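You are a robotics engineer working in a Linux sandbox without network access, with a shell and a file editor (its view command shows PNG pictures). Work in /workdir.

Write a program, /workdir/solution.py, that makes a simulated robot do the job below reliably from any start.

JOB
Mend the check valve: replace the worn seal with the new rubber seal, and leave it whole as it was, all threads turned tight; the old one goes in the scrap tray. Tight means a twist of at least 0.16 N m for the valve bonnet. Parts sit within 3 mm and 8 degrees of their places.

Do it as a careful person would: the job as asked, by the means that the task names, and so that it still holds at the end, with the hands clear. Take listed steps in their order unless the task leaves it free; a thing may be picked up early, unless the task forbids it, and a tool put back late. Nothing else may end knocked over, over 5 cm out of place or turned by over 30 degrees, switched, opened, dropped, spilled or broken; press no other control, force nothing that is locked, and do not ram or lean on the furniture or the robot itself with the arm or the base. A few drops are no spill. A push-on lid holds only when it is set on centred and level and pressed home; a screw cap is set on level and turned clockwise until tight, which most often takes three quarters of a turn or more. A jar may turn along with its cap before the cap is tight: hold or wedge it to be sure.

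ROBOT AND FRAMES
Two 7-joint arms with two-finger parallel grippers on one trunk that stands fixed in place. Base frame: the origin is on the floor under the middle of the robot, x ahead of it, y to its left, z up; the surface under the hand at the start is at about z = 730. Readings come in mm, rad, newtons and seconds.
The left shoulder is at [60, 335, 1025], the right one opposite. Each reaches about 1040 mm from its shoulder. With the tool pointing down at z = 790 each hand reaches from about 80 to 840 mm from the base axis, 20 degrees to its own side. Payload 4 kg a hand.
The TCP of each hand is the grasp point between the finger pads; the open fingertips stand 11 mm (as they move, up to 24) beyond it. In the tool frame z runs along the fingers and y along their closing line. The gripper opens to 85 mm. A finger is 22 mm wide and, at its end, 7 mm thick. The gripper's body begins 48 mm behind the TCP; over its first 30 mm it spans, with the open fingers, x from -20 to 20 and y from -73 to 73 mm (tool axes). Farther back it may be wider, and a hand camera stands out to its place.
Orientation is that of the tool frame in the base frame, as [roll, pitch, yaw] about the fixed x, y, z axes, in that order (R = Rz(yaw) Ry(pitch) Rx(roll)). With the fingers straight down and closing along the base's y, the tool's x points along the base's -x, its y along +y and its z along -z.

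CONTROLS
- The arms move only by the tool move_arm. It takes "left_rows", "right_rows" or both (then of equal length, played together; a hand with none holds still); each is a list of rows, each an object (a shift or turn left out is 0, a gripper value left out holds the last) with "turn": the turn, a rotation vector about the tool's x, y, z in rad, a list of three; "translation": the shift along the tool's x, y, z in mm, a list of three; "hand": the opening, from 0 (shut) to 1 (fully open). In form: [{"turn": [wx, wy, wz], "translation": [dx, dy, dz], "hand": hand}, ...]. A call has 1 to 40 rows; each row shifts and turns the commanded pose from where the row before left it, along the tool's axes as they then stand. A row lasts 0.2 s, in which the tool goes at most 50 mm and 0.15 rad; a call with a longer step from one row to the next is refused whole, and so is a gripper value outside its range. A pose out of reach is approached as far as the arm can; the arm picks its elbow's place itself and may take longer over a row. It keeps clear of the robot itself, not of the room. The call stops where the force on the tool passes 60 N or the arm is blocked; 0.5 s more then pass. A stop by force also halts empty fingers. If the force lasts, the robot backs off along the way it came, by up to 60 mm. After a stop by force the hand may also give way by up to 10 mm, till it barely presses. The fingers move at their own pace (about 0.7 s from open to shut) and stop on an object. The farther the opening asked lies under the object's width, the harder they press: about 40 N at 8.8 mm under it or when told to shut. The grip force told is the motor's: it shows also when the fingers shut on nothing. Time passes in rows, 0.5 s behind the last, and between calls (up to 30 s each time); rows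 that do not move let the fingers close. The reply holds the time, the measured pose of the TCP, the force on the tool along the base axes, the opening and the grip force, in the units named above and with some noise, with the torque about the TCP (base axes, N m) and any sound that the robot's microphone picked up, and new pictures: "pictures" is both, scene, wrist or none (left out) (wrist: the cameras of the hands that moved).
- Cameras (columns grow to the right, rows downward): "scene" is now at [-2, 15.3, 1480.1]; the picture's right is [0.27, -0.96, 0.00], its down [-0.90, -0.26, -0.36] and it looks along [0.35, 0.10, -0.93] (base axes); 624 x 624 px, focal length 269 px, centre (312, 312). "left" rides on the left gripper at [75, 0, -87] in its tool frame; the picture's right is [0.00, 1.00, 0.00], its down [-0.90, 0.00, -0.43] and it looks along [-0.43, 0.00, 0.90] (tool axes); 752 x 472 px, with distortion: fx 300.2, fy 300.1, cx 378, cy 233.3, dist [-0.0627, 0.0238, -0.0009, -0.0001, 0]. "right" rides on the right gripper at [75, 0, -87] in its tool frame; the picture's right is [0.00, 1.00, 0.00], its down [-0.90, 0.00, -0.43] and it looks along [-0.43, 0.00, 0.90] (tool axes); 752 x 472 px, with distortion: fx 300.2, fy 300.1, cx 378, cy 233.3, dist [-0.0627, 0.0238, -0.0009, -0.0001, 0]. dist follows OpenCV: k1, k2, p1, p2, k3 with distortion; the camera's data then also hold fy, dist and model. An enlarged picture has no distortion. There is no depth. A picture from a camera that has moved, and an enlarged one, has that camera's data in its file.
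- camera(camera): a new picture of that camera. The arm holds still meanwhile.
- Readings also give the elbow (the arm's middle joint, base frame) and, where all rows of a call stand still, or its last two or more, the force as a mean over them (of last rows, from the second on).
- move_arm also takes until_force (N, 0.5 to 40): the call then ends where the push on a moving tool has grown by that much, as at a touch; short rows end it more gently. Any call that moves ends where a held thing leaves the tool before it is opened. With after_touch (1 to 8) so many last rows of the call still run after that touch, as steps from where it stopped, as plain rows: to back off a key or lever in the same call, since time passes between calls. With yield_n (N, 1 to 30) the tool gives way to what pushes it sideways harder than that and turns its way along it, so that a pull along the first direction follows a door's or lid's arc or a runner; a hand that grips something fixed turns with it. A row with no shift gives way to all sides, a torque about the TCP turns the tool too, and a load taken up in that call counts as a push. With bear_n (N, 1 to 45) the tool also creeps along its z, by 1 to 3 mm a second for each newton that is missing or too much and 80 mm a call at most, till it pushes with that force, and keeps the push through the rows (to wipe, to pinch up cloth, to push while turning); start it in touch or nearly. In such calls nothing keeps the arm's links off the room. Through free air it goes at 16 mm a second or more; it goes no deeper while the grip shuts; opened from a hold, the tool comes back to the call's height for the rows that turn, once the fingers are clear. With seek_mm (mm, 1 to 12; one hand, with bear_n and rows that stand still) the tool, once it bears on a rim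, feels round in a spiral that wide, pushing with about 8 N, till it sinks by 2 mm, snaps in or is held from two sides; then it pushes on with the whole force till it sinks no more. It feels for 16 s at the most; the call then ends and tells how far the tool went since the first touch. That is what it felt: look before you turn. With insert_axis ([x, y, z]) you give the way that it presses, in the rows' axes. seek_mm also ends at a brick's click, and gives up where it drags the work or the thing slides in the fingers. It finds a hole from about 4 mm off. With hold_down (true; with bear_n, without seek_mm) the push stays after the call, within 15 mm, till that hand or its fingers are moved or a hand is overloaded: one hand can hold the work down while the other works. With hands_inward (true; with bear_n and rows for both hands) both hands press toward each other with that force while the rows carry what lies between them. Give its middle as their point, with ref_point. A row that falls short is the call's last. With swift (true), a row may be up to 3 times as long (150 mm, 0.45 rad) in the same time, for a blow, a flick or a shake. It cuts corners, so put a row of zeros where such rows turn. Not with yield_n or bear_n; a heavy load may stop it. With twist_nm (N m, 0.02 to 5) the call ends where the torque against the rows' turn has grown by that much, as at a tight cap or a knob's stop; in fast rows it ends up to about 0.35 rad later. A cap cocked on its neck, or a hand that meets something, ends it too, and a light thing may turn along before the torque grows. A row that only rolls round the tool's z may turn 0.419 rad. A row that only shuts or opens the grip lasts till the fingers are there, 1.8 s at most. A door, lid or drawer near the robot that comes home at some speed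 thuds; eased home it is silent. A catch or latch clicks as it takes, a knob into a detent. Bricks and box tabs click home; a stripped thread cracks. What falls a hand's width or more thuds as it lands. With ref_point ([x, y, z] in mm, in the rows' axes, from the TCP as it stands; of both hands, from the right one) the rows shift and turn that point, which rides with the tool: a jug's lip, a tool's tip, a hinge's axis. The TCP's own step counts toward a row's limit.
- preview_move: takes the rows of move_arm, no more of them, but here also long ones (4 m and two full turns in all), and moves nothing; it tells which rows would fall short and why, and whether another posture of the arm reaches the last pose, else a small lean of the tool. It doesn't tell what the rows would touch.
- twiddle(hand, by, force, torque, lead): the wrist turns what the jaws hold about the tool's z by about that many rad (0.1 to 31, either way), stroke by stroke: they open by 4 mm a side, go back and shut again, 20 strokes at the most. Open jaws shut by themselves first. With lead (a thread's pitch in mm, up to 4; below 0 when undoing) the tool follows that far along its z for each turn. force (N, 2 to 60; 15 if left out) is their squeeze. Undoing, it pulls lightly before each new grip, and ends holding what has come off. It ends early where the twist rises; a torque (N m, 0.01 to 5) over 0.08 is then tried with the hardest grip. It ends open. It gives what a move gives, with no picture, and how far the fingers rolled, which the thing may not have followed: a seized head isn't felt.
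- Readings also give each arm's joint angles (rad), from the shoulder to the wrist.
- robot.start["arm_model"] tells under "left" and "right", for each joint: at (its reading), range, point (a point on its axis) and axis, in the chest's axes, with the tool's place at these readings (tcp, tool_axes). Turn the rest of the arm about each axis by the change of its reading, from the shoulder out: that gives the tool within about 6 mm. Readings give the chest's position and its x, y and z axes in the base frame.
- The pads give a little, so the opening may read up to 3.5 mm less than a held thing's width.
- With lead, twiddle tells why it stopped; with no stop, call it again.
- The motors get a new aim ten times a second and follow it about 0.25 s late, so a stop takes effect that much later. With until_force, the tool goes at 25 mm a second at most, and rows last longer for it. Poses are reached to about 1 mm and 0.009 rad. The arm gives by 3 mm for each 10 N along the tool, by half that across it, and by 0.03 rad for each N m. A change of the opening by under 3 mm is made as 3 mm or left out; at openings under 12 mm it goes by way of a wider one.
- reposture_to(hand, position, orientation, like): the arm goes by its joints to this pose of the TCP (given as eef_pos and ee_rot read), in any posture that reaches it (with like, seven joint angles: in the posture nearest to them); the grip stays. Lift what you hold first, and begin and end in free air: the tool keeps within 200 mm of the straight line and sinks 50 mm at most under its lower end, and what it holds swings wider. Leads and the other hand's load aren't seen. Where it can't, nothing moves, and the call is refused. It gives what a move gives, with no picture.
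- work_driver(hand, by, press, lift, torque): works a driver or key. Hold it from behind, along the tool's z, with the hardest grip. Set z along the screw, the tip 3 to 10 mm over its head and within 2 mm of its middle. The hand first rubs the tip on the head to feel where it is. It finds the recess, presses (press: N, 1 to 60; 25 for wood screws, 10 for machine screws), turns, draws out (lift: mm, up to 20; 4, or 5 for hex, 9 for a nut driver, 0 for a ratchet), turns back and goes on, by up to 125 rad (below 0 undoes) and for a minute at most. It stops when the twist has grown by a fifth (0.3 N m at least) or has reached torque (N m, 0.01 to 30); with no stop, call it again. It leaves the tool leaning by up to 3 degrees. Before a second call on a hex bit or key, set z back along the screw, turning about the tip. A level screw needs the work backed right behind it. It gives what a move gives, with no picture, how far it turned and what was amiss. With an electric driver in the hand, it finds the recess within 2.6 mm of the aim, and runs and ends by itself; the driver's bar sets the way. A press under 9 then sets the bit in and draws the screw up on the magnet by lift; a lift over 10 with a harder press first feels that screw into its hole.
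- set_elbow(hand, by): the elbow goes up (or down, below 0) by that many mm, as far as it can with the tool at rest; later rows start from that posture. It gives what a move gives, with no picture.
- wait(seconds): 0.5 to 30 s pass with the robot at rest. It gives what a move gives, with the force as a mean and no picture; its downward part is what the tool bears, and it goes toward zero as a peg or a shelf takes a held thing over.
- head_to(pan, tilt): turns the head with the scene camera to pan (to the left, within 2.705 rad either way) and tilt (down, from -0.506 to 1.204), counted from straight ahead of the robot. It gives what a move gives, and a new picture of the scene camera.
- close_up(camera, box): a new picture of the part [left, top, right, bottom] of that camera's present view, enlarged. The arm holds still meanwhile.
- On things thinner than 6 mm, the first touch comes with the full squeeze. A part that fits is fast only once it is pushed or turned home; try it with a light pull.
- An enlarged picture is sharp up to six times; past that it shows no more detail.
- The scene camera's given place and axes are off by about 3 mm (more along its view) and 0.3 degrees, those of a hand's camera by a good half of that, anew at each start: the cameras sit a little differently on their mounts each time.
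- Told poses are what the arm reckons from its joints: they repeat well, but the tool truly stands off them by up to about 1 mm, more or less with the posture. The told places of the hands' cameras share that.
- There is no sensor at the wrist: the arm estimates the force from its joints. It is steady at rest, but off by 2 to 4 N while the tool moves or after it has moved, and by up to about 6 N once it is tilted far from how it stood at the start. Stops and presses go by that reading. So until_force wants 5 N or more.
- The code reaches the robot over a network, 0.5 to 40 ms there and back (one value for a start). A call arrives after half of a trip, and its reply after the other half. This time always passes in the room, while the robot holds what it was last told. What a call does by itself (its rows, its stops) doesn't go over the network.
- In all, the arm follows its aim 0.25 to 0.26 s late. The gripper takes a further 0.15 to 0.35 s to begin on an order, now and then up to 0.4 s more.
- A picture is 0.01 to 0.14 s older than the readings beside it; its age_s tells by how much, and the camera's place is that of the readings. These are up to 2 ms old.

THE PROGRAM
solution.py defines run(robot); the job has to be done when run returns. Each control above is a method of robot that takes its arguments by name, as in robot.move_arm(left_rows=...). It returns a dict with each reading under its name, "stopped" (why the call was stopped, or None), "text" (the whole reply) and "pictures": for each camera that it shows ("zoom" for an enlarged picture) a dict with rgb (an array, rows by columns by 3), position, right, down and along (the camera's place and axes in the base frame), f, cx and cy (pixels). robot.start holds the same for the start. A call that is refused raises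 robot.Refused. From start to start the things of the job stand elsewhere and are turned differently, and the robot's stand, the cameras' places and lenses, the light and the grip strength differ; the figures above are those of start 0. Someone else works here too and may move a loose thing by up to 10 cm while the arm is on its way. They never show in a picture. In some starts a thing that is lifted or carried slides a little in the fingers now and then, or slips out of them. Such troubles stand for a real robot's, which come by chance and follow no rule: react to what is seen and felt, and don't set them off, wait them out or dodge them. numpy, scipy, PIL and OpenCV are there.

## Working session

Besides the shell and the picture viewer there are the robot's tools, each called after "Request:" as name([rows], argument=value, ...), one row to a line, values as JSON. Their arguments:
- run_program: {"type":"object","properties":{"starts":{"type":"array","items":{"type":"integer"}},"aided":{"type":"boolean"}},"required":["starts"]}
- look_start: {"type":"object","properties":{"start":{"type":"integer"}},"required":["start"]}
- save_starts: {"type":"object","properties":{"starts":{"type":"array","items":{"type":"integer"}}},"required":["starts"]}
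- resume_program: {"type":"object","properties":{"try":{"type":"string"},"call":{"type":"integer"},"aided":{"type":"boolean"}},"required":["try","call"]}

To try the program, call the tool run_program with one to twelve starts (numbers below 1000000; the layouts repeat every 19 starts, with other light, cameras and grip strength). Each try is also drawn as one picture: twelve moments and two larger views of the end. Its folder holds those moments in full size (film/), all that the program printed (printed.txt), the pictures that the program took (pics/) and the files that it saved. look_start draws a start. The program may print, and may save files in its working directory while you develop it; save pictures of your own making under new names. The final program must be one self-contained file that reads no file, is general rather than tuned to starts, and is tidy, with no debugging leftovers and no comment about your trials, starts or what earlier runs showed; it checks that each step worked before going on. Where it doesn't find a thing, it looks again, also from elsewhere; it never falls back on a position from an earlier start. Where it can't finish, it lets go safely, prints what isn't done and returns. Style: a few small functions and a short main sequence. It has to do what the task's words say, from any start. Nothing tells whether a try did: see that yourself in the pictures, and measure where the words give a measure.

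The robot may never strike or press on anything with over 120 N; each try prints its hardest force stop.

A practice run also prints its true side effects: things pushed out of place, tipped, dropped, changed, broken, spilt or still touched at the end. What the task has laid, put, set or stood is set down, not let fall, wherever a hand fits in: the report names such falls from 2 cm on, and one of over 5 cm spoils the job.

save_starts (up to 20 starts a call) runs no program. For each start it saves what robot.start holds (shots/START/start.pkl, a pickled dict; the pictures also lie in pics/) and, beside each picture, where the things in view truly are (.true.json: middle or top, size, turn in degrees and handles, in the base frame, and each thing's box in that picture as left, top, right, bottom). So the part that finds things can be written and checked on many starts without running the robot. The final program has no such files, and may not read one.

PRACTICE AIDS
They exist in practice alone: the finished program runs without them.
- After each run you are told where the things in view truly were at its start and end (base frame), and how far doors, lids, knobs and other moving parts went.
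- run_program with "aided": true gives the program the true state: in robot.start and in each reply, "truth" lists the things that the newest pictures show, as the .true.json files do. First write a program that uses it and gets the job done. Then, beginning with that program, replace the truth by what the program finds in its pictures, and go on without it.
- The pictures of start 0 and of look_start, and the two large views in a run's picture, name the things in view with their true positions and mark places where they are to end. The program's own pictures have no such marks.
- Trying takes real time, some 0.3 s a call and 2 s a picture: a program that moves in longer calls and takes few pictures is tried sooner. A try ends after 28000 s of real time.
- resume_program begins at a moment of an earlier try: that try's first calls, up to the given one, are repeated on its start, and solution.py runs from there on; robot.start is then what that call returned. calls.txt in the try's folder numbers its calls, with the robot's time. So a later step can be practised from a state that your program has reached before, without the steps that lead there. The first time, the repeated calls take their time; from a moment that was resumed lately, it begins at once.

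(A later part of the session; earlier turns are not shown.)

View /tmp/a.png

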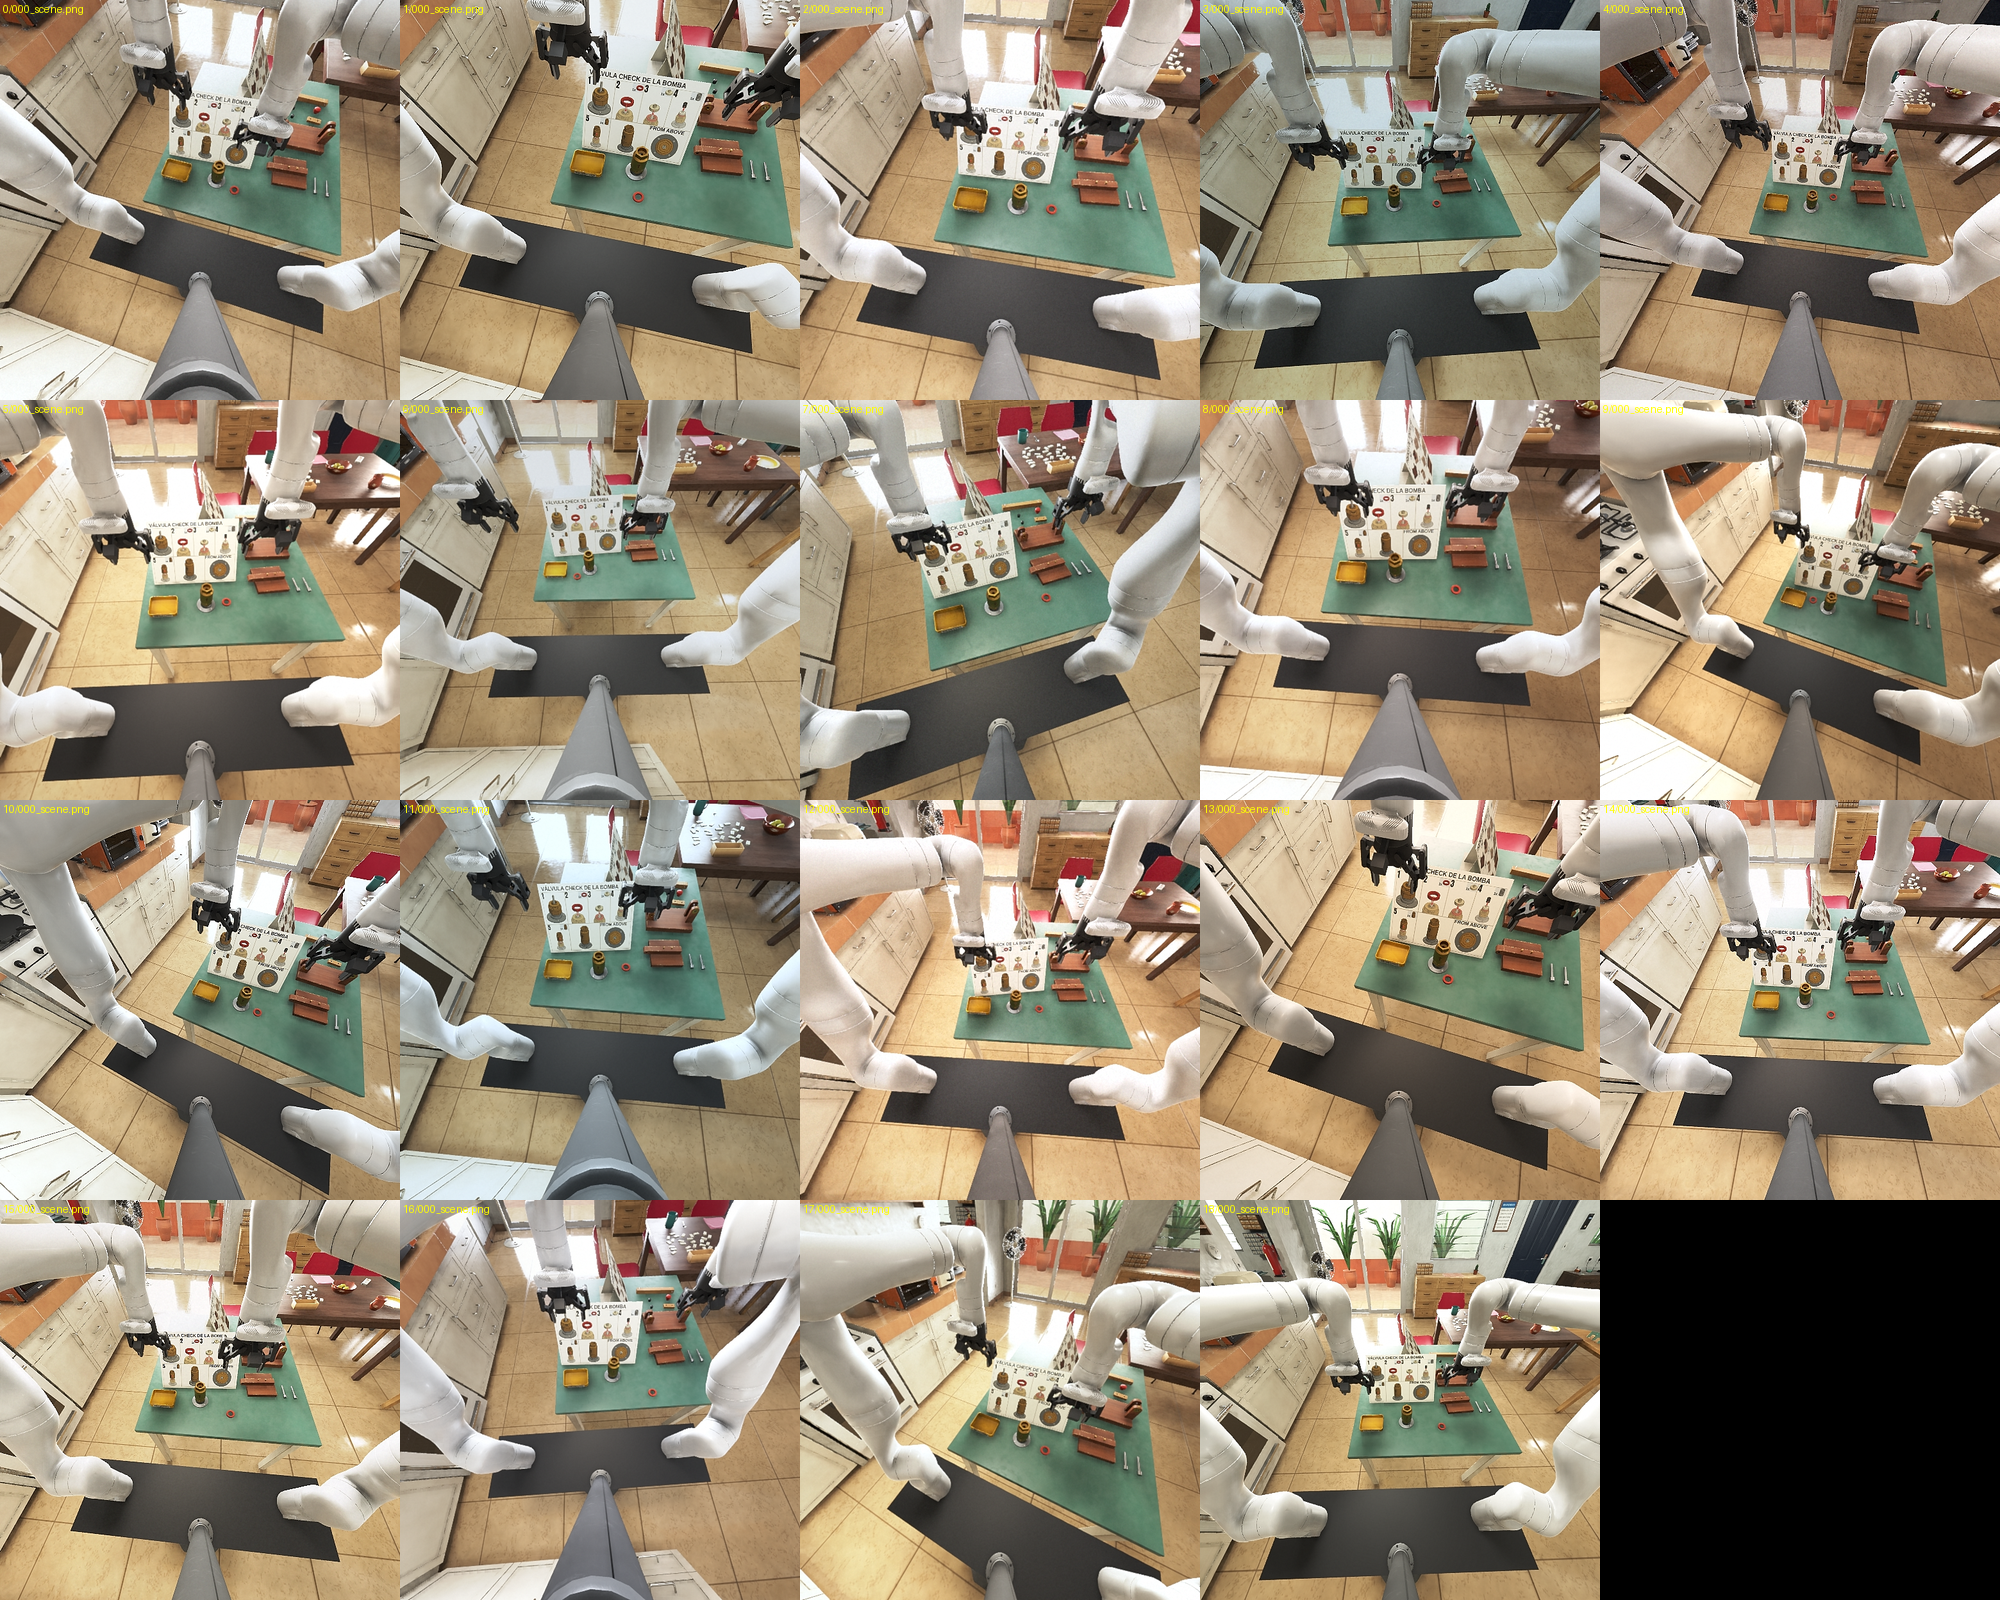

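```bash
cd /workdir/dev; cat > spy.py <<'EOF'


class Spy:
    """Development only: logs every call and what truly moved."""
    def __init__(self, robot):
        self._r, self.start, self.Refused = robot, robot.start, robot.Refused
        self.T, self.n, self.shown = {}, 0, {}
        self._see(robot.start)
    def _see(self, r):
        for t in r.get("truth", []) or []:
            self.T[t["name"]] = t
    def __getattr__(self, name):
        f = getattr(self._r, name)
        def call(**kw):
            r = f(**kw); self.n += 1
            if name == "preview_move": return r
            self._see(r)
            opts = {k: v for k, v in kw.items() if not k.endswith("rows") and k not in ("camera", "hand", "like")}
            line = "  [%d] %s %s" % (self.n, name, opts or "")
            if "right_eef_pos" in r and name not in ("camera", "close_up"):
                yaw = (r["right_ee_rot"][2]) % (2 * np.pi) - np.pi
                line += " t%.1f p%s yaw%.2f F%s Tz%.2f w%.1f/%.1f j7 %.2f" % (r["time"], r["right_eef_pos"], yaw, r["right_force"], r["right_wrist_torque"][2], r["right_width"], r["right_finger_force"], r["right_joint angles"][6])
            extra = [l for l in r["text"].split("\n") if not l.startswith(("left", "right", "time", "chest", "head"))]
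            print(line, " | ".join(extra)[:230] if name not in ("camera", "close_up") else "")
            for t in r.get("truth", []) or []:
                if "centre" not in t or not any(k in t["name"] for k in ("seal", "valve", "tray")): continue
                key = (tuple(t["centre"]), t["tilt"], t["yaw"] if "bonnet" in t["name"] else 0)
                if self.shown.get(t["name"]) != key:
                    self.shown[t["name"]] = key
                    rel = ""
                    if "right_eef_pos" in r:
                        d = np.array(t["centre"]) - r["right_eef_pos"]
                        if np.linalg.norm(d) < 45: rel = "rel %s" % d.round(1)
                    print("        ~", t["name"], t["centre"], "yaw", t["yaw"], "tilt", t["tilt"], t["foot_top_z"], rel)
            return r
        return call


_run = run
def run(robot):
    global SPY
    SPY = Spy(robot)
    _run(SPY)
EOF
cat > p1.py <<'EOF'
import numpy as np
from scipy.spatial.transform import Rotation

TABLE, SEAT = 730.0, 798.0
TRAVEL = 905.0
PITCH = 2.3
STROKE = 4.2


def upright(yaw=0.0, tilt=0.0):
    return Rotation.from_euler("xz", [tilt, yaw]).as_matrix() @ np.diag([-1.0, 1.0, -1.0])


def at(xy, z):
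    return np.array([xy[0], xy[1], z], float)


class Setback(Exception):
    pass


class Hand:
    def __init__(self, robot, side):
        self.robot, self.side, self.yaw, self.loaded = robot, side, 0.0, False
        self.aim, self.axes = np.zeros(3), np.eye(3)
        self.note(robot.start)

    def note(self, reply, trust=1.0):
        side = self.side
        self.reply = reply
        self.pos = np.array(reply[side + "_eef_pos"], float)
        self.rot = Rotation.from_euler("xyz", reply[side + "_ee_rot"]).as_matrix()
        self.width, self.squeeze = reply[side + "_width"], reply[side + "_finger_force"]
        self.aim = self.aim + trust * (self.pos - self.aim)
        lag = Rotation.from_matrix(self.axes.T @ self.rot).as_rotvec()
        self.axes = self.axes @ Rotation.from_rotvec(trust * lag).as_matrix()
        self.yaw += (np.arctan2(-self.rot[1, 0], -self.rot[0, 0]) - self.yaw + np.pi) % (2 * np.pi) - np.pi
        return reply["stopped"] or ""

    def play(self, rows, **options):
        reply = self.robot.move_arm(**{self.side + "_rows": rows}, **options)
        for row in rows:
            self.aim = self.aim + self.axes @ row.get("translation", np.zeros(3))
            self.axes = self.axes @ Rotation.from_rotvec(row.get("turn", np.zeros(3))).as_matrix()
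        return self.note(reply, 1.0 if reply["stopped"] or "bear_n" in options else 0.2)

    def rows(self, point, axes, step):
        turn = Rotation.from_matrix(self.axes.T @ axes).as_rotvec()
        count = int(np.ceil(max(np.linalg.norm(point - self.aim) / step, np.linalg.norm(turn) / 0.14, 1)))
        return [{"translation": ((self.axes @ Rotation.from_rotvec(turn * i / count).as_matrix()).T
                                 @ (point - self.aim) / count).tolist(),
                 "turn": (turn / count).tolist()} for i in range(count)]

    def go(self, point, yaw=None, tilt=0.0, step=45.0, opening=None, **options):
        yaw = self.yaw if yaw is None else yaw
        if abs(yaw - self.yaw) > 1.2:
            self.roll(yaw - self.yaw)
        while True:
            rows = self.rows(point, upright(yaw, tilt), step)
            if opening:
                rows[0]["hand"] = opening / 85
            stop = self.play(rows[:40], **options)
            if self.loaded and "left the tool" in stop:
                stop = self.play([{}] * 2)
                self.check()
                continue
            self.check()
            if stop or len(rows) <= 40:
                return stop

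    def check(self):
        if self.loaded and self.squeeze < 2:
            self.loaded = False
            raise Setback("the part slipped out")

    def roll(self, by, lead=0.0, step=0.41, **options):
        count = int(np.ceil(abs(by) / step))
        self.yaw += by / 2
        return self.play([{"turn": [0, 0, -by / count], "translation": [0, 0, -lead * by / count / (2 * np.pi)]}] * count, **options)

    def grip(self, mm):
        self.loaded = False
        self.play([{"hand": mm / 85}])

    def hold(self, mm):
        self.grip(mm)
        self.loaded = True
        self.check()

    def wide(self):
        return self.robot.camera(camera=self.side)

    def zoom(self, point, radius):
        d = self.rot.T @ (point - self.pos) - [75, 0, -87.0]
        z = d @ [-0.43, 0, 0.903]
        half = np.clip(300 * radius / z, 40, 230)
        u = np.clip(378 + 300 * d[1] / z, half, 752 - half)
        v = np.clip(233 + 300 * (d @ [-0.903, 0, -0.43]) / z, half, 472 - half)
        return self.robot.close_up(camera=self.side, box=[int(u - half), int(v - half), int(u + half), int(v + half)])


def true(name):
    t = SPY.T[name]
    return at(t["centre"], t["foot_top_z"][0])


def clearance(xy, yaw, things):
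    side, front = upright(yaw)[:2, 1], upright(yaw)[:2, 0]
    gaps = [20.0]
    for p, r, top in things:
        for k in np.linspace(-1, 1, 9):
            reach = 60 if top > 770 else 35
            gaps.append(np.linalg.norm(xy + side * k * reach - p[:2]) - r - 15)
        if top > 800:
            gaps.append(np.linalg.norm(xy + front * 75 - p[:2]) - r - 30)
    return min(gaps)


def things(but):
    out = [(VALVE, 30, 835), (VALVE, 46, 745)]
    for name, r in (("valve bonnet", 30), ("valve disc", 19), ("rubber seal", 21)):
        if name != but and name in SPY.T:
            out.append((true(name), r, SPY.T[name]["foot_top_z"][1]))
    for dy in (-15, 15):
        out.append((true("scrap tray") + [0, dy, 0], 56, 758))
    return out


def free_spot(but):
    best = None
    for dx in range(-130, -40, 10):
        for dy in range(-200, 200, 10):
            p = VALVE[:2] + [dx, dy]
            if p[0] < 310: continue
            gap = min(np.linalg.norm(p - q[:2]) - r for q, r, _ in things(but))
            score = min(gap, 95) - 0.1 * np.hypot(dx, dy)
            if best is None or score > best[0]: best = (score, p)
    return best[1]


def pick(hand, name, opening, ask, height, hover):
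    for attempt in range(3):
        hand.go(at(true(name), TRAVEL), 0.0, opening=opening)
        hand.wide()
        xy = true(name)[:2]
        yaw = max(np.arange(-1.6, 1.01, 0.2), key=lambda y: clearance(xy, y, things(name)) - 2 * abs(y))
        hand.go(at(xy, TRAVEL), yaw)
        hand.go(at(xy, hover))
        hand.zoom(at(xy, hover - 60), 50)
        if np.linalg.norm(true(name)[:2] - xy) > 5:
            print("MOVED", name); hand.go(at(xy, TRAVEL)); continue
        xy = true(name)[:2]
        hand.go(at(xy, TABLE + height + 12), step=25)
        hand.go(at(xy, TABLE + height), step=5, until_force=12)
        try:
            hand.hold(ask)
        except Setback:
            print("MISSED", name); hand.grip(opening); hand.go(at(xy, TRAVEL)); continue
        return hand.pos[:2] - xy
    raise Setback("cannot pick " + name)


def set_down(hand, xy, z, opening):
    hand.go(at(xy, hand.aim[2]), 0.0, step=30)
    hand.go(at(xy, z + 18), step=30)
    hand.go(at(xy, z - 6), step=3, until_force=8)
    hand.grip(opening)
    hand.go(at(xy, TRAVEL))
    hand.wide()


def unscrew(hand):
    z = 831.0
    for stroke in range(9):
        hand.go(at(VALVE, z))
        hand.hold(45)
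        hand.roll(STROKE, lead=PITCH)
        z += PITCH * STROKE / (2 * np.pi)
        if stroke >= 4 and not hand.go(at(VALVE, z + 8), step=4, until_force=12):
            return
        hand.grip(70)
        hand.roll(-STROKE - hand.yaw)
    raise Setback("bonnet stays on")


def screw(hand):
    z = 837.0
    for stroke in range(9):
        hand.roll(-hand.yaw) if abs(hand.yaw) > 0.1 else None
        hand.go(at(VALVE, z))
        hand.hold(45)
        stop = hand.roll(-STROKE, lead=PITCH, twist_nm=0.35) if stroke else hand.roll(-STROKE, bear_n=6, twist_nm=0.35)
        z -= PITCH * STROKE / (2 * np.pi)
        hand.grip(70)
        if stop:
            break
    hand.roll(-1.5 - hand.yaw)
    hand.go(at(VALVE, 831))
    hand.note(hand.robot.twiddle(hand="right", by=2.0, force=40, torque=0.38, lead=PITCH))


def run(robot):
    global VALVE
    left, hand = Hand(robot, "left"), Hand(robot, "right")
    left.go(np.array([300, 540, 1120.0]), 0.0)
    if robot.start["right_joint angles"][6] < 0:
        hand.note(robot.reposture_to(hand="right", position=[430, -50, 1080], orientation=[np.pi, 0, np.pi], like=[0.3, 0.4, -0.5, 1.45, 0.2, 1.35, 2.3]))
    hand.go(np.array([430, -50, 1080.0]), 0.0)
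    hand.wide()
    VALVE = true("valve bonnet")
    hand.go(at(VALVE, TRAVEL))
    for k in range(3):
        if k: hand.roll(-STROKE / 2)
        hand.zoom(at(VALVE, 865), 36)
    print("== unscrew")
    unscrew(hand)
    hand.go(at(VALVE, 912), step=20)
    hand.wide()
    print("== park bonnet")
    set_down(hand, free_spot("valve bonnet"), 776, 85)
    print("== disc")
    hand.go(at(VALVE, 885), opening=52)
    hand.zoom(at(VALVE, 820), 40)
    hand.go(at(VALVE, 845), step=25)
    hand.go(at(VALVE, 832), step=5, until_force=12)
    hand.hold(28)
    hand.zoom(hand.pos - [0, 0, 10], 35)
    hand.go(at(VALVE, 885), step=12)
    hand.zoom(hand.pos - [0, 0, 10], 35)
    set_down(hand, free_spot("valve disc"), 754, 52)
    print("== worn")
    for attempt in range(4):
        hand.go(at(VALVE, 885), 0.0, opening=56)
        hand.zoom(at(VALVE, 810), 40)
        xy = true("worn seal")[:2]
        hand.go(at(xy, 835), step=25)
        hand.go(at(xy, 822), step=5, until_force=12)
        try:
            hand.hold(29)
            for z, tilt in ((823, 0), (823, 0.7), (863, 0.7), (863, 0)):
                hand.go(at(VALVE, z) - 19.5 * upright(0, tilt)[:, 2], 0.0, tilt, step=20)
            break
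        except Setback as e:
            print("SETBACK", e)
    hand.zoom(hand.pos - [0, 0, 20], 35)
    hand.go(at(true("scrap tray"), TRAVEL), step=30)
    hand.wide()
    set_down(hand, true("scrap tray"), 759, 48)
    print("== new")
    off = pick(hand, "rubber seal", 56, 29, 24.5, 800)
    yaw = hand.yaw
    hand.go(at(hand.aim, 885), step=30)
    hand.zoom(hand.pos - [0, 0, 20], 35)
    off = upright()[:2, 0] * (off @ upright(yaw)[:2, 0])
    hand.go(at(VALVE[:2] + off, 885), 0.0, step=30)
    hand.zoom(hand.pos - [0, 0, 30], 45)
    hand.go(at(VALVE[:2] + off, 835), step=15)
    hand.go(at(VALVE[:2] + off, 816), step=3, until_force=10)
    hand.grip(52)
    hand.go(at(VALVE, 885), step=25)
    hand.zoom(at(VALVE, 810), 40)
    print("== disc back")
    hand.go(at(VALVE, TRAVEL))
    off = pick(hand, "valve disc", 52, 28, 24.5, 810)
    yaw = hand.yaw
    hand.go(at(hand.aim, 885), step=25)
    off = upright()[:2, 0] * (off @ upright(yaw)[:2, 0])
    hand.go(at(VALVE[:2] + off, 885), 0.0, step=25)
    hand.zoom(hand.pos - [0, 0, 20], 45)
    hand.go(at(VALVE[:2] + off, 870), step=10)
    hand.go(at(VALVE[:2] + off, 826), step=4, until_force=12)
    hand.grip(52)
    hand.go(at(VALVE, 885), step=25)
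    hand.zoom(at(VALVE, 820), 40)
    print("== bonnet back")
    hand.go(at(VALVE, TRAVEL))
    off = pick(hand, "valve bonnet", 85, 45, 46, 850)
    yaw = hand.yaw
    hand.go(at(hand.aim, 912), step=30)
    off = upright()[:2, 0] * (off @ upright(yaw)[:2, 0])
    hand.go(at(VALVE[:2] + off, 912), 0.0, step=30)
    hand.wide()
    hand.go(at(VALVE[:2] + off, 900), step=10)
    hand.go(at(VALVE[:2] + off, 830), step=5, until_force=10)
    hand.grip(75)
    hand.go(at(VALVE, 912))
    hand.zoom(at(VALVE, 872), 36)
    print("== screw")
    screw(hand)
    hand.go(at(VALVE, TRAVEL), opening=85)
    hand.zoom(at(VALVE, 865), 36)
    hand.go(at(VALVE[:2] - [40, 0], 1000), 0.0)
    hand.wide()
EOF
cat p1.py spy.py > ../solution.py; python3 -m py_compile ../solution.py
```

```text
(no output)
```

Request:
run_program(starts=[0,6,13], aided=true)

```text
start 0: the program ran to its end; ended at 234 s after 156 calls; force stops 0; side effects: none; picture: runs/017_start0/film.png
truly, at the start (base frame, mm): rubber seal middle [379.0, -45.0, 734.0], turned 57.0 degrees; valve spring middle [410.0, 50.0, 830.0], turned -90.0 degrees; valve bonnet middle [410.0, 50.0, 827.0], turned -90.0 degrees; scrap top [400.0, 250.0, 734.0], turned -90.0 degrees; check valve leaflet middle [597.0, 119.0, 863.0], turned -86.0 degrees; scrap tray middle [400.0, 250.0, 744.0], turned -90.0 degrees; press lid middle [544.0, -266.0, 759.0], turned 4.0 degrees
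truly, at the end (base frame, mm): rubber seal middle [411.0, 50.0, 802.0], turned 112.0 degrees; valve spring middle [410.0, 51.0, 830.0], turned -76.0 degrees; valve bonnet middle [410.0, 50.0, 827.0], turned 28.0 degrees; worn seal middle [400.0, 251.0, 738.0], turned -91.0 degrees; scrap top [400.0, 251.0, 734.0], turned -90.0 degrees; check valve leaflet middle [597.0, 119.0, 863.0], turned -86.0 degrees; scrap tray middle [400.0, 251.0, 744.0], turned -90.0 degrees
2.1, -4.6, 0.0] Tz-0.18 w58.5/39.3 j7 -1.15 
        ~ valve bonnet [410.0, 50.0, 829.0] yaw 25.0 tilt 0 [788.0, 869.0] rel [-0.5  1.2 -2.9]
  [138] move_arm  t195.0 p[410.4, 48.9, 831.9] yaw2.09 F[0.8, 0.9, 0.4] Tz-0.09 w69.9/0.1 j7 -1.15 
  [139] move_arm  t198.7 p[410.3, 50.0, 832.0] yaw0.01 F[0.9, -0.6, 1.0] Tz0.01 w69.9/0.0 j7 1.67 
  [140] move_arm  t199.4 p[409.6, 51.3, 833.1] yaw0.01 F[1.2, -1.2, 0.1] Tz-0.05 w69.9/0.0 j7 1.67 
  [141] move_arm  t200.6 p[409.3, 49.8, 832.3] yaw0.01 F[-0.1, -2.9, 1.5] Tz-0.01 w58.5/39.9 j7 1.67 
  [142] move_arm {'twist_nm': 0.35} t204.3 p[410.3, 49.3, 830.9] yaw2.09 F[2.1, -3.8, 0.9] Tz0.04 w58.5/40.0 j7 -1.20 
        ~ valve bonnet [410.0, 50.0, 827.0] yaw 144.0 tilt 0 [787.0, 868.0] rel [-0.3  0.7 -3.9]
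  [143] move_arm  t205.8 p[410.3, 49.4, 831.0] yaw2.09 F[0.8, -0.4, 0.2] Tz0.06 w69.9/0.0 j7 -1.20 
  [144] move_arm  t209.7 p[409.6, 50.5, 832.0] yaw0.01 F[0.7, -0.9, 0.7] Tz-0.09 w69.9/0.1 j7 1.62 
  [145] move_arm  t210.5 p[409.6, 50.3, 831.7] yaw0.01 F[0.4, -0.9, 1.1] Tz-0.08 w69.9/0.1 j7 1.62 
  [146] move_arm  t211.8 p[409.7, 49.9, 831.1] yaw0.01 F[0.2, -2.3, 2.2] Tz0.07 w58.1/40.2 j7 1.61 
  [147] move_arm {'twist_nm': 0.35} t214.1 p[410.5, 50.8, 830.4] yaw-2.09 F[1.4, -0.7, 0.9] Tz-0.22 w58.5/39.9 j7 0.32 stopped in row 7 (right hand): the torque grew by the amount asked; the commanded pose is now the measured one
        ~ valve bonnet [410.0, 50.0, 827.0] yaw 37.0 tilt 0 [786.0, 867.0] rel [-0.5 -0.8 -3.4]
  [148] move_arm  t215.3 p[410.5, 50.8, 830.4] yaw-2.09 F[1.0, -1.0, 1.3] Tz0.02 w69.9/0.0 j7 0.32 
  [149] move_arm  t216.2 p[410.5, 51.4, 830.3] yaw-1.49 F[0.1, -0.5, 0.0] Tz-0.05 w69.9/0.1 j7 0.60 
  [150] move_arm  t216.9 p[410.3, 50.1, 831.6] yaw-1.49 F[0.5, 0.4, 0.8] Tz-0.10 w69.9/0.1 j7 0.60 
  [151] twiddle {'by': 2.0, 'force': 40, 'torque': 0.38, 'lead': 2.3} t229.9 p[410.1, 50.4, 831.4] yaw-1.67 F[0.5, -0.3, 0.5] Tz0.01 w72.2/0.1 j7 0.45 fingers rolled: 0.035 | strokes: 2 | stopped: the twist at the wrist rose to the torque asked for
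        ~ valve bonnet [410.0, 50.0, 827.0] yaw 28.0 tilt 0 [786.0, 867.0] rel [-0.1 -0.4 -4.4]
  [152] move_arm  t230.8 p[409.8, 49.0, 905.4] yaw-1.67 F[-0.7, -0.1, -0.7] Tz-0.06 w85.1/0.1 j7 0.48 
  [153] close_up {'box': [304, 184, 451, 331]} 
  [154] move_arm  t232.8 p[410.3, 49.1, 904.7] yaw0.00 F[1.0, -0.5, -0.1] Tz0.09 w85.1/0.1 j7 1.53 
  [155] move_arm  t233.9 p[369.9, 49.1, 1000.5] yaw-0.00 F[1.2, -0.6, 1.0] Tz-0.07 w85.1/0.1 j7 1.50 
  [156] camera

start 6: the program crashed; ended at 107 s after 71 calls; force stops 0; side effects: none; picture: runs/017_start6/film.png
truly, at the start (base frame, mm): rubber seal middle [508.0, 123.0, 734.0], turned 52.0 degrees; valve bonnet middle [560.0, 50.0, 827.0], turned -90.0 degrees; scrap top [550.0, 250.0, 734.0], turned -90.0 degrees; scrap tray middle [550.0, 250.0, 744.0], turned -90.0 degrees
truly, at the end (base frame, mm): rubber seal middle [508.0, 123.0, 734.0], turned 52.0 degrees; valve disc middle [430.0, 60.0, 739.0], turned -92.0 degrees; valve spring middle [430.0, 59.0, 753.0], turned -92.0 degrees; valve bonnet middle [463.0, -50.0, 770.0], turned 34.0 degrees; worn seal middle [545.0, 217.0, 754.0], turned 180.0 degrees; scrap top [550.0, 257.0, 734.0], turned -90.0 degrees; scrap tray middle [550.0, 257.0, 744.0], turned -90.0 degrees; check valve leaflet middle [772.0, 70.0, 863.0], turned -86.0 degrees
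  t99.3 p[560.1, 37.1, 877.7] yaw-0.00 F[-1.4, 0.1, -2.6] Tz-0.08 w31.2/5.1 j7 2.18 
        ~ worn seal [559.0, 51.0, 861.0] yaw -91.0 tilt 38 [844.0, 877.0] rel [ -1.1  13.9 -16.7]
  [64] move_arm  t101.0 p[559.7, 49.6, 881.7] yaw-0.00 F[-0.2, 2.1, -0.2] Tz0.09 w31.2/5.0 j7 2.06 
        ~ worn seal [559.0, 49.0, 860.0] yaw -91.0 tilt 2 [854.0, 865.0] rel [ -0.7  -0.6 -21.7]
  [65] close_up {'box': [296, 202, 459, 365]} 
  [66] move_arm  t102.9 p[552.6, 185.1, 896.3] yaw-0.00 F[-1.8, 0.1, -0.3] Tz0.12 w31.2/4.8 j7 2.31 
        ~ worn seal [552.0, 184.0, 874.0] yaw -91.0 tilt 2 [868.0, 879.0] rel [ -0.6  -1.1 -22.3]
  [67] camera  
  [68] move_arm  t103.8 p[550.5, 189.7, 896.7] yaw-0.00 F[-1.2, 0.4, -2.5] Tz0.25 w31.2/4.5 j7 2.31 
        ~ worn seal [550.0, 189.0, 874.0] yaw -91.0 tilt 2 [869.0, 880.0] rel [ -0.5  -0.7 -22.7]
  [69] move_arm  t105.3 p[551.1, 202.3, 771.4] yaw-0.00 F[-0.9, 1.4, 0.4] Tz0.06 w30.8/3.3 j7 2.15 
        ~ worn seal [550.0, 202.0, 757.0] yaw -91.0 tilt 22 [745.0, 769.0] rel [ -1.1  -0.3 -14.4]
        ~ scrap tray [550.0, 252.0, 744.0] yaw -90.0 tilt 0 [730.0, 758.0] 
  [70] move_arm {'until_force': 8} t106.5 p[551.1, 207.0, 759.8] yaw-0.00 F[-1.4, 0.4, -1.0] Tz0.14 w28.9/0.2 j7 2.17 stopped in row 5 (right hand): the held thing left the tool; the commanded pose is now the measured one
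        ~ worn seal [549.0, 217.0, 754.0] yaw -176.0 tilt 90 [732.0, 777.0] rel [-2.1 10.  -5.8]
        ~ scrap tray [550.0, 257.0, 744.0] yaw -90.0 tilt 0 [730.0, 758.0] 
  [71] move_arm  t107.4 p[551.2, 207.2, 760.3] yaw-0.00 F[-0.1, 0.5, -0.4] Tz0.09 w28.9/0.1 j7 2.17 
        ~ worn seal [545.0, 217.0, 754.0] yaw 180.0 tilt 90 [729.0, 780.0] rel [-6.2  9.8 -6.3]
Traceback (most recent call last):
  File "solution.py", line 336, in run
    _run(SPY)
    ~~~~^^^^^
  File "solution.py", line 248, in run
    set_down(hand, true("scrap tray"), 759, 48)
    ~~~~~~~~^^^^^^^^^^^^^^^^^^^^^^^^^^^^^^^^^^^
  File "solution.py", line 166, in set_down
    hand.go(at(xy, z - 6), step=3, until_force=8)
    ~~~~~~~^^^^^^^^^^^^^^^^^^^^^^^^^^^^^^^^^^^^^^
  File "solution.py", line 65, in go
    self.check()
    ~~~~~~~~~~^^
  File "solution.py", line 74, in check
    raise Setback("the part slipped out")
<run_path>.Setback: the part slipped out

start 13: the program ran to its end; ended at 264 s after 175 calls; force stops 0; side effects: cv seal worn was dropped, not set down; picture: runs/017_start13/film.png
truly, at the start (base frame, mm): rubber seal middle [449.0, -56.0, 734.0], turned -129.0 degrees; valve spring middle [510.0, 0.0, 830.0], turned -90.0 degrees; valve bonnet middle [510.0, 0.0, 827.0], turned -90.0 degrees; scrap top [500.0, 200.0, 734.0], turned -90.0 degrees; scrap tray middle [500.0, 200.0, 744.0], turned -90.0 degrees; check valve leaflet middle [680.0, 39.0, 863.0], turned -87.0 degrees; press lid middle [644.0, -316.0, 759.0], turned 4.0 degrees
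truly, at the end (base frame, mm): rubber seal middle [510.0, 0.0, 802.0], turned -165.0 degrees; valve disc middle [510.0, 0.0, 816.0], turned -90.0 degrees; valve spring middle [510.0, -1.0, 830.0], turned -90.0 degrees; valve bonnet middle [510.0, 0.0, 827.0], turned 29.0 degrees; worn seal middle [492.0, 88.0, 734.0], turned 109.0 degrees; scrap top [500.0, 201.0, 734.0], turned -90.0 degrees; check valve leaflet middle [680.0, 39.0, 863.0], turned -87.0 degrees; scrap tray middle [500.0, 201.0, 744.0], turned -90.0 degrees
yaw2.08 F[2.2, -0.2, 1.8] Tz-0.30 w58.4/27.8 j7 -1.06 
        ~ valve bonnet [510.0, 0.0, 829.0] yaw 28.0 tilt 0 [788.0, 869.0] rel [-0.1 -0.5 -3.5]
  [157] move_arm  t224.7 p[509.5, 0.0, 832.3] yaw2.08 F[-1.6, -0.5, 1.8] Tz-0.21 w70.4/0.0 j7 -1.07 
  [158] move_arm  t228.5 p[510.0, 0.2, 833.0] yaw0.01 F[-0.2, 0.2, 1.3] Tz-0.07 w70.4/0.1 j7 1.86 
  [159] move_arm  t229.2 p[509.8, 0.2, 832.2] yaw0.01 F[-0.1, 0.6, 1.4] Tz-0.15 w70.4/0.0 j7 1.86 
  [160] move_arm  t230.5 p[509.9, 0.6, 832.6] yaw0.02 F[0.6, 1.7, 2.0] Tz-0.20 w58.4/28.0 j7 1.87 
  [161] move_arm {'twist_nm': 0.35} t234.4 p[510.0, 0.1, 831.2] yaw2.09 F[1.1, 2.2, 0.1] Tz-0.11 w58.4/27.7 j7 -1.02 
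        ~ valve bonnet [510.0, 0.0, 827.0] yaw 147.0 tilt 0 [787.0, 868.0] rel [ 0.  -0.1 -4.2]
  [162] move_arm  t235.5 p[509.7, -0.1, 831.2] yaw2.09 F[0.1, 1.1, -0.5] Tz-0.11 w69.9/0.1 j7 -1.03 
  [163] move_arm  t239.3 p[510.3, -0.4, 831.0] yaw0.00 F[-1.1, 1.6, 0.7] Tz-0.04 w69.9/0.1 j7 1.85 
  [164] move_arm  t240.0 p[509.7, -0.1, 830.7] yaw-0.00 F[-1.4, 1.3, 0.8] Tz-0.17 w69.9/0.2 j7 1.85 
  [165] move_arm  t241.1 p[509.8, 0.2, 831.0] yaw0.01 F[-0.6, 3.3, 0.6] Tz-0.09 w57.5/27.6 j7 1.85 
  [166] move_arm {'twist_nm': 0.35} t243.5 p[509.4, -0.4, 829.8] yaw-2.12 F[-3.6, 1.1, 0.4] Tz-0.33 w58.4/27.8 j7 0.44 stopped in row 7 (right hand): the torque grew by the amount asked; the commanded pose is now the measured one
        ~ valve bonnet [510.0, 0.0, 827.0] yaw 38.0 tilt 0 [786.0, 867.0] rel [ 0.6  0.4 -2.8]
  [167] move_arm  t244.7 p[510.1, 0.5, 829.8] yaw-2.11 F[0.3, 3.0, 0.5] Tz-0.10 w69.9/0.0 j7 0.46 
  [168] move_arm  t245.7 p[510.2, 0.3, 830.2] yaw-1.50 F[-0.2, -0.2, -0.4] Tz-0.14 w69.9/0.1 j7 0.77 
  [169] move_arm  t246.4 p[510.4, 0.2, 831.5] yaw-1.50 F[-0.4, 0.7, -0.4] Tz-0.12 w70.4/0.1 j7 0.77 
  [170] twiddle {'by': 2.0, 'force': 40, 'torque': 0.38, 'lead': 2.3} t259.3 p[509.8, 0.0, 832.4] yaw-1.67 F[0.0, 0.4, 1.4] Tz-0.26 w72.5/0.1 j7 0.63 fingers rolled: 0.017 | strokes: 2 | stopped: the twist at the wrist rose to the torque asked for
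        ~ valve bonnet [510.0, 0.0, 827.0] yaw 29.0 tilt 0 [786.0, 867.0] rel [ 0.2  0.  -5.4]
  [171] move_arm  t260.7 p[510.3, -0.4, 905.2] yaw-1.67 F[0.4, 0.4, 0.4] Tz-0.05 w85.1/0.0 j7 0.66 
  [172] close_up {'box': [303, 185, 450, 332]} 
  [173] move_arm  t262.5 p[510.4, -0.3, 905.0] yaw0.01 F[-0.5, -0.3, 0.2] Tz-0.06 w85.1/0.0 j7 1.83 
  [174] move_arm  t263.6 p[469.8, 0.3, 1000.5] yaw0.00 F[0.0, 0.1, -0.7] Tz-0.13 w85.1/0.0 j7 1.81 
  [175] camera
```

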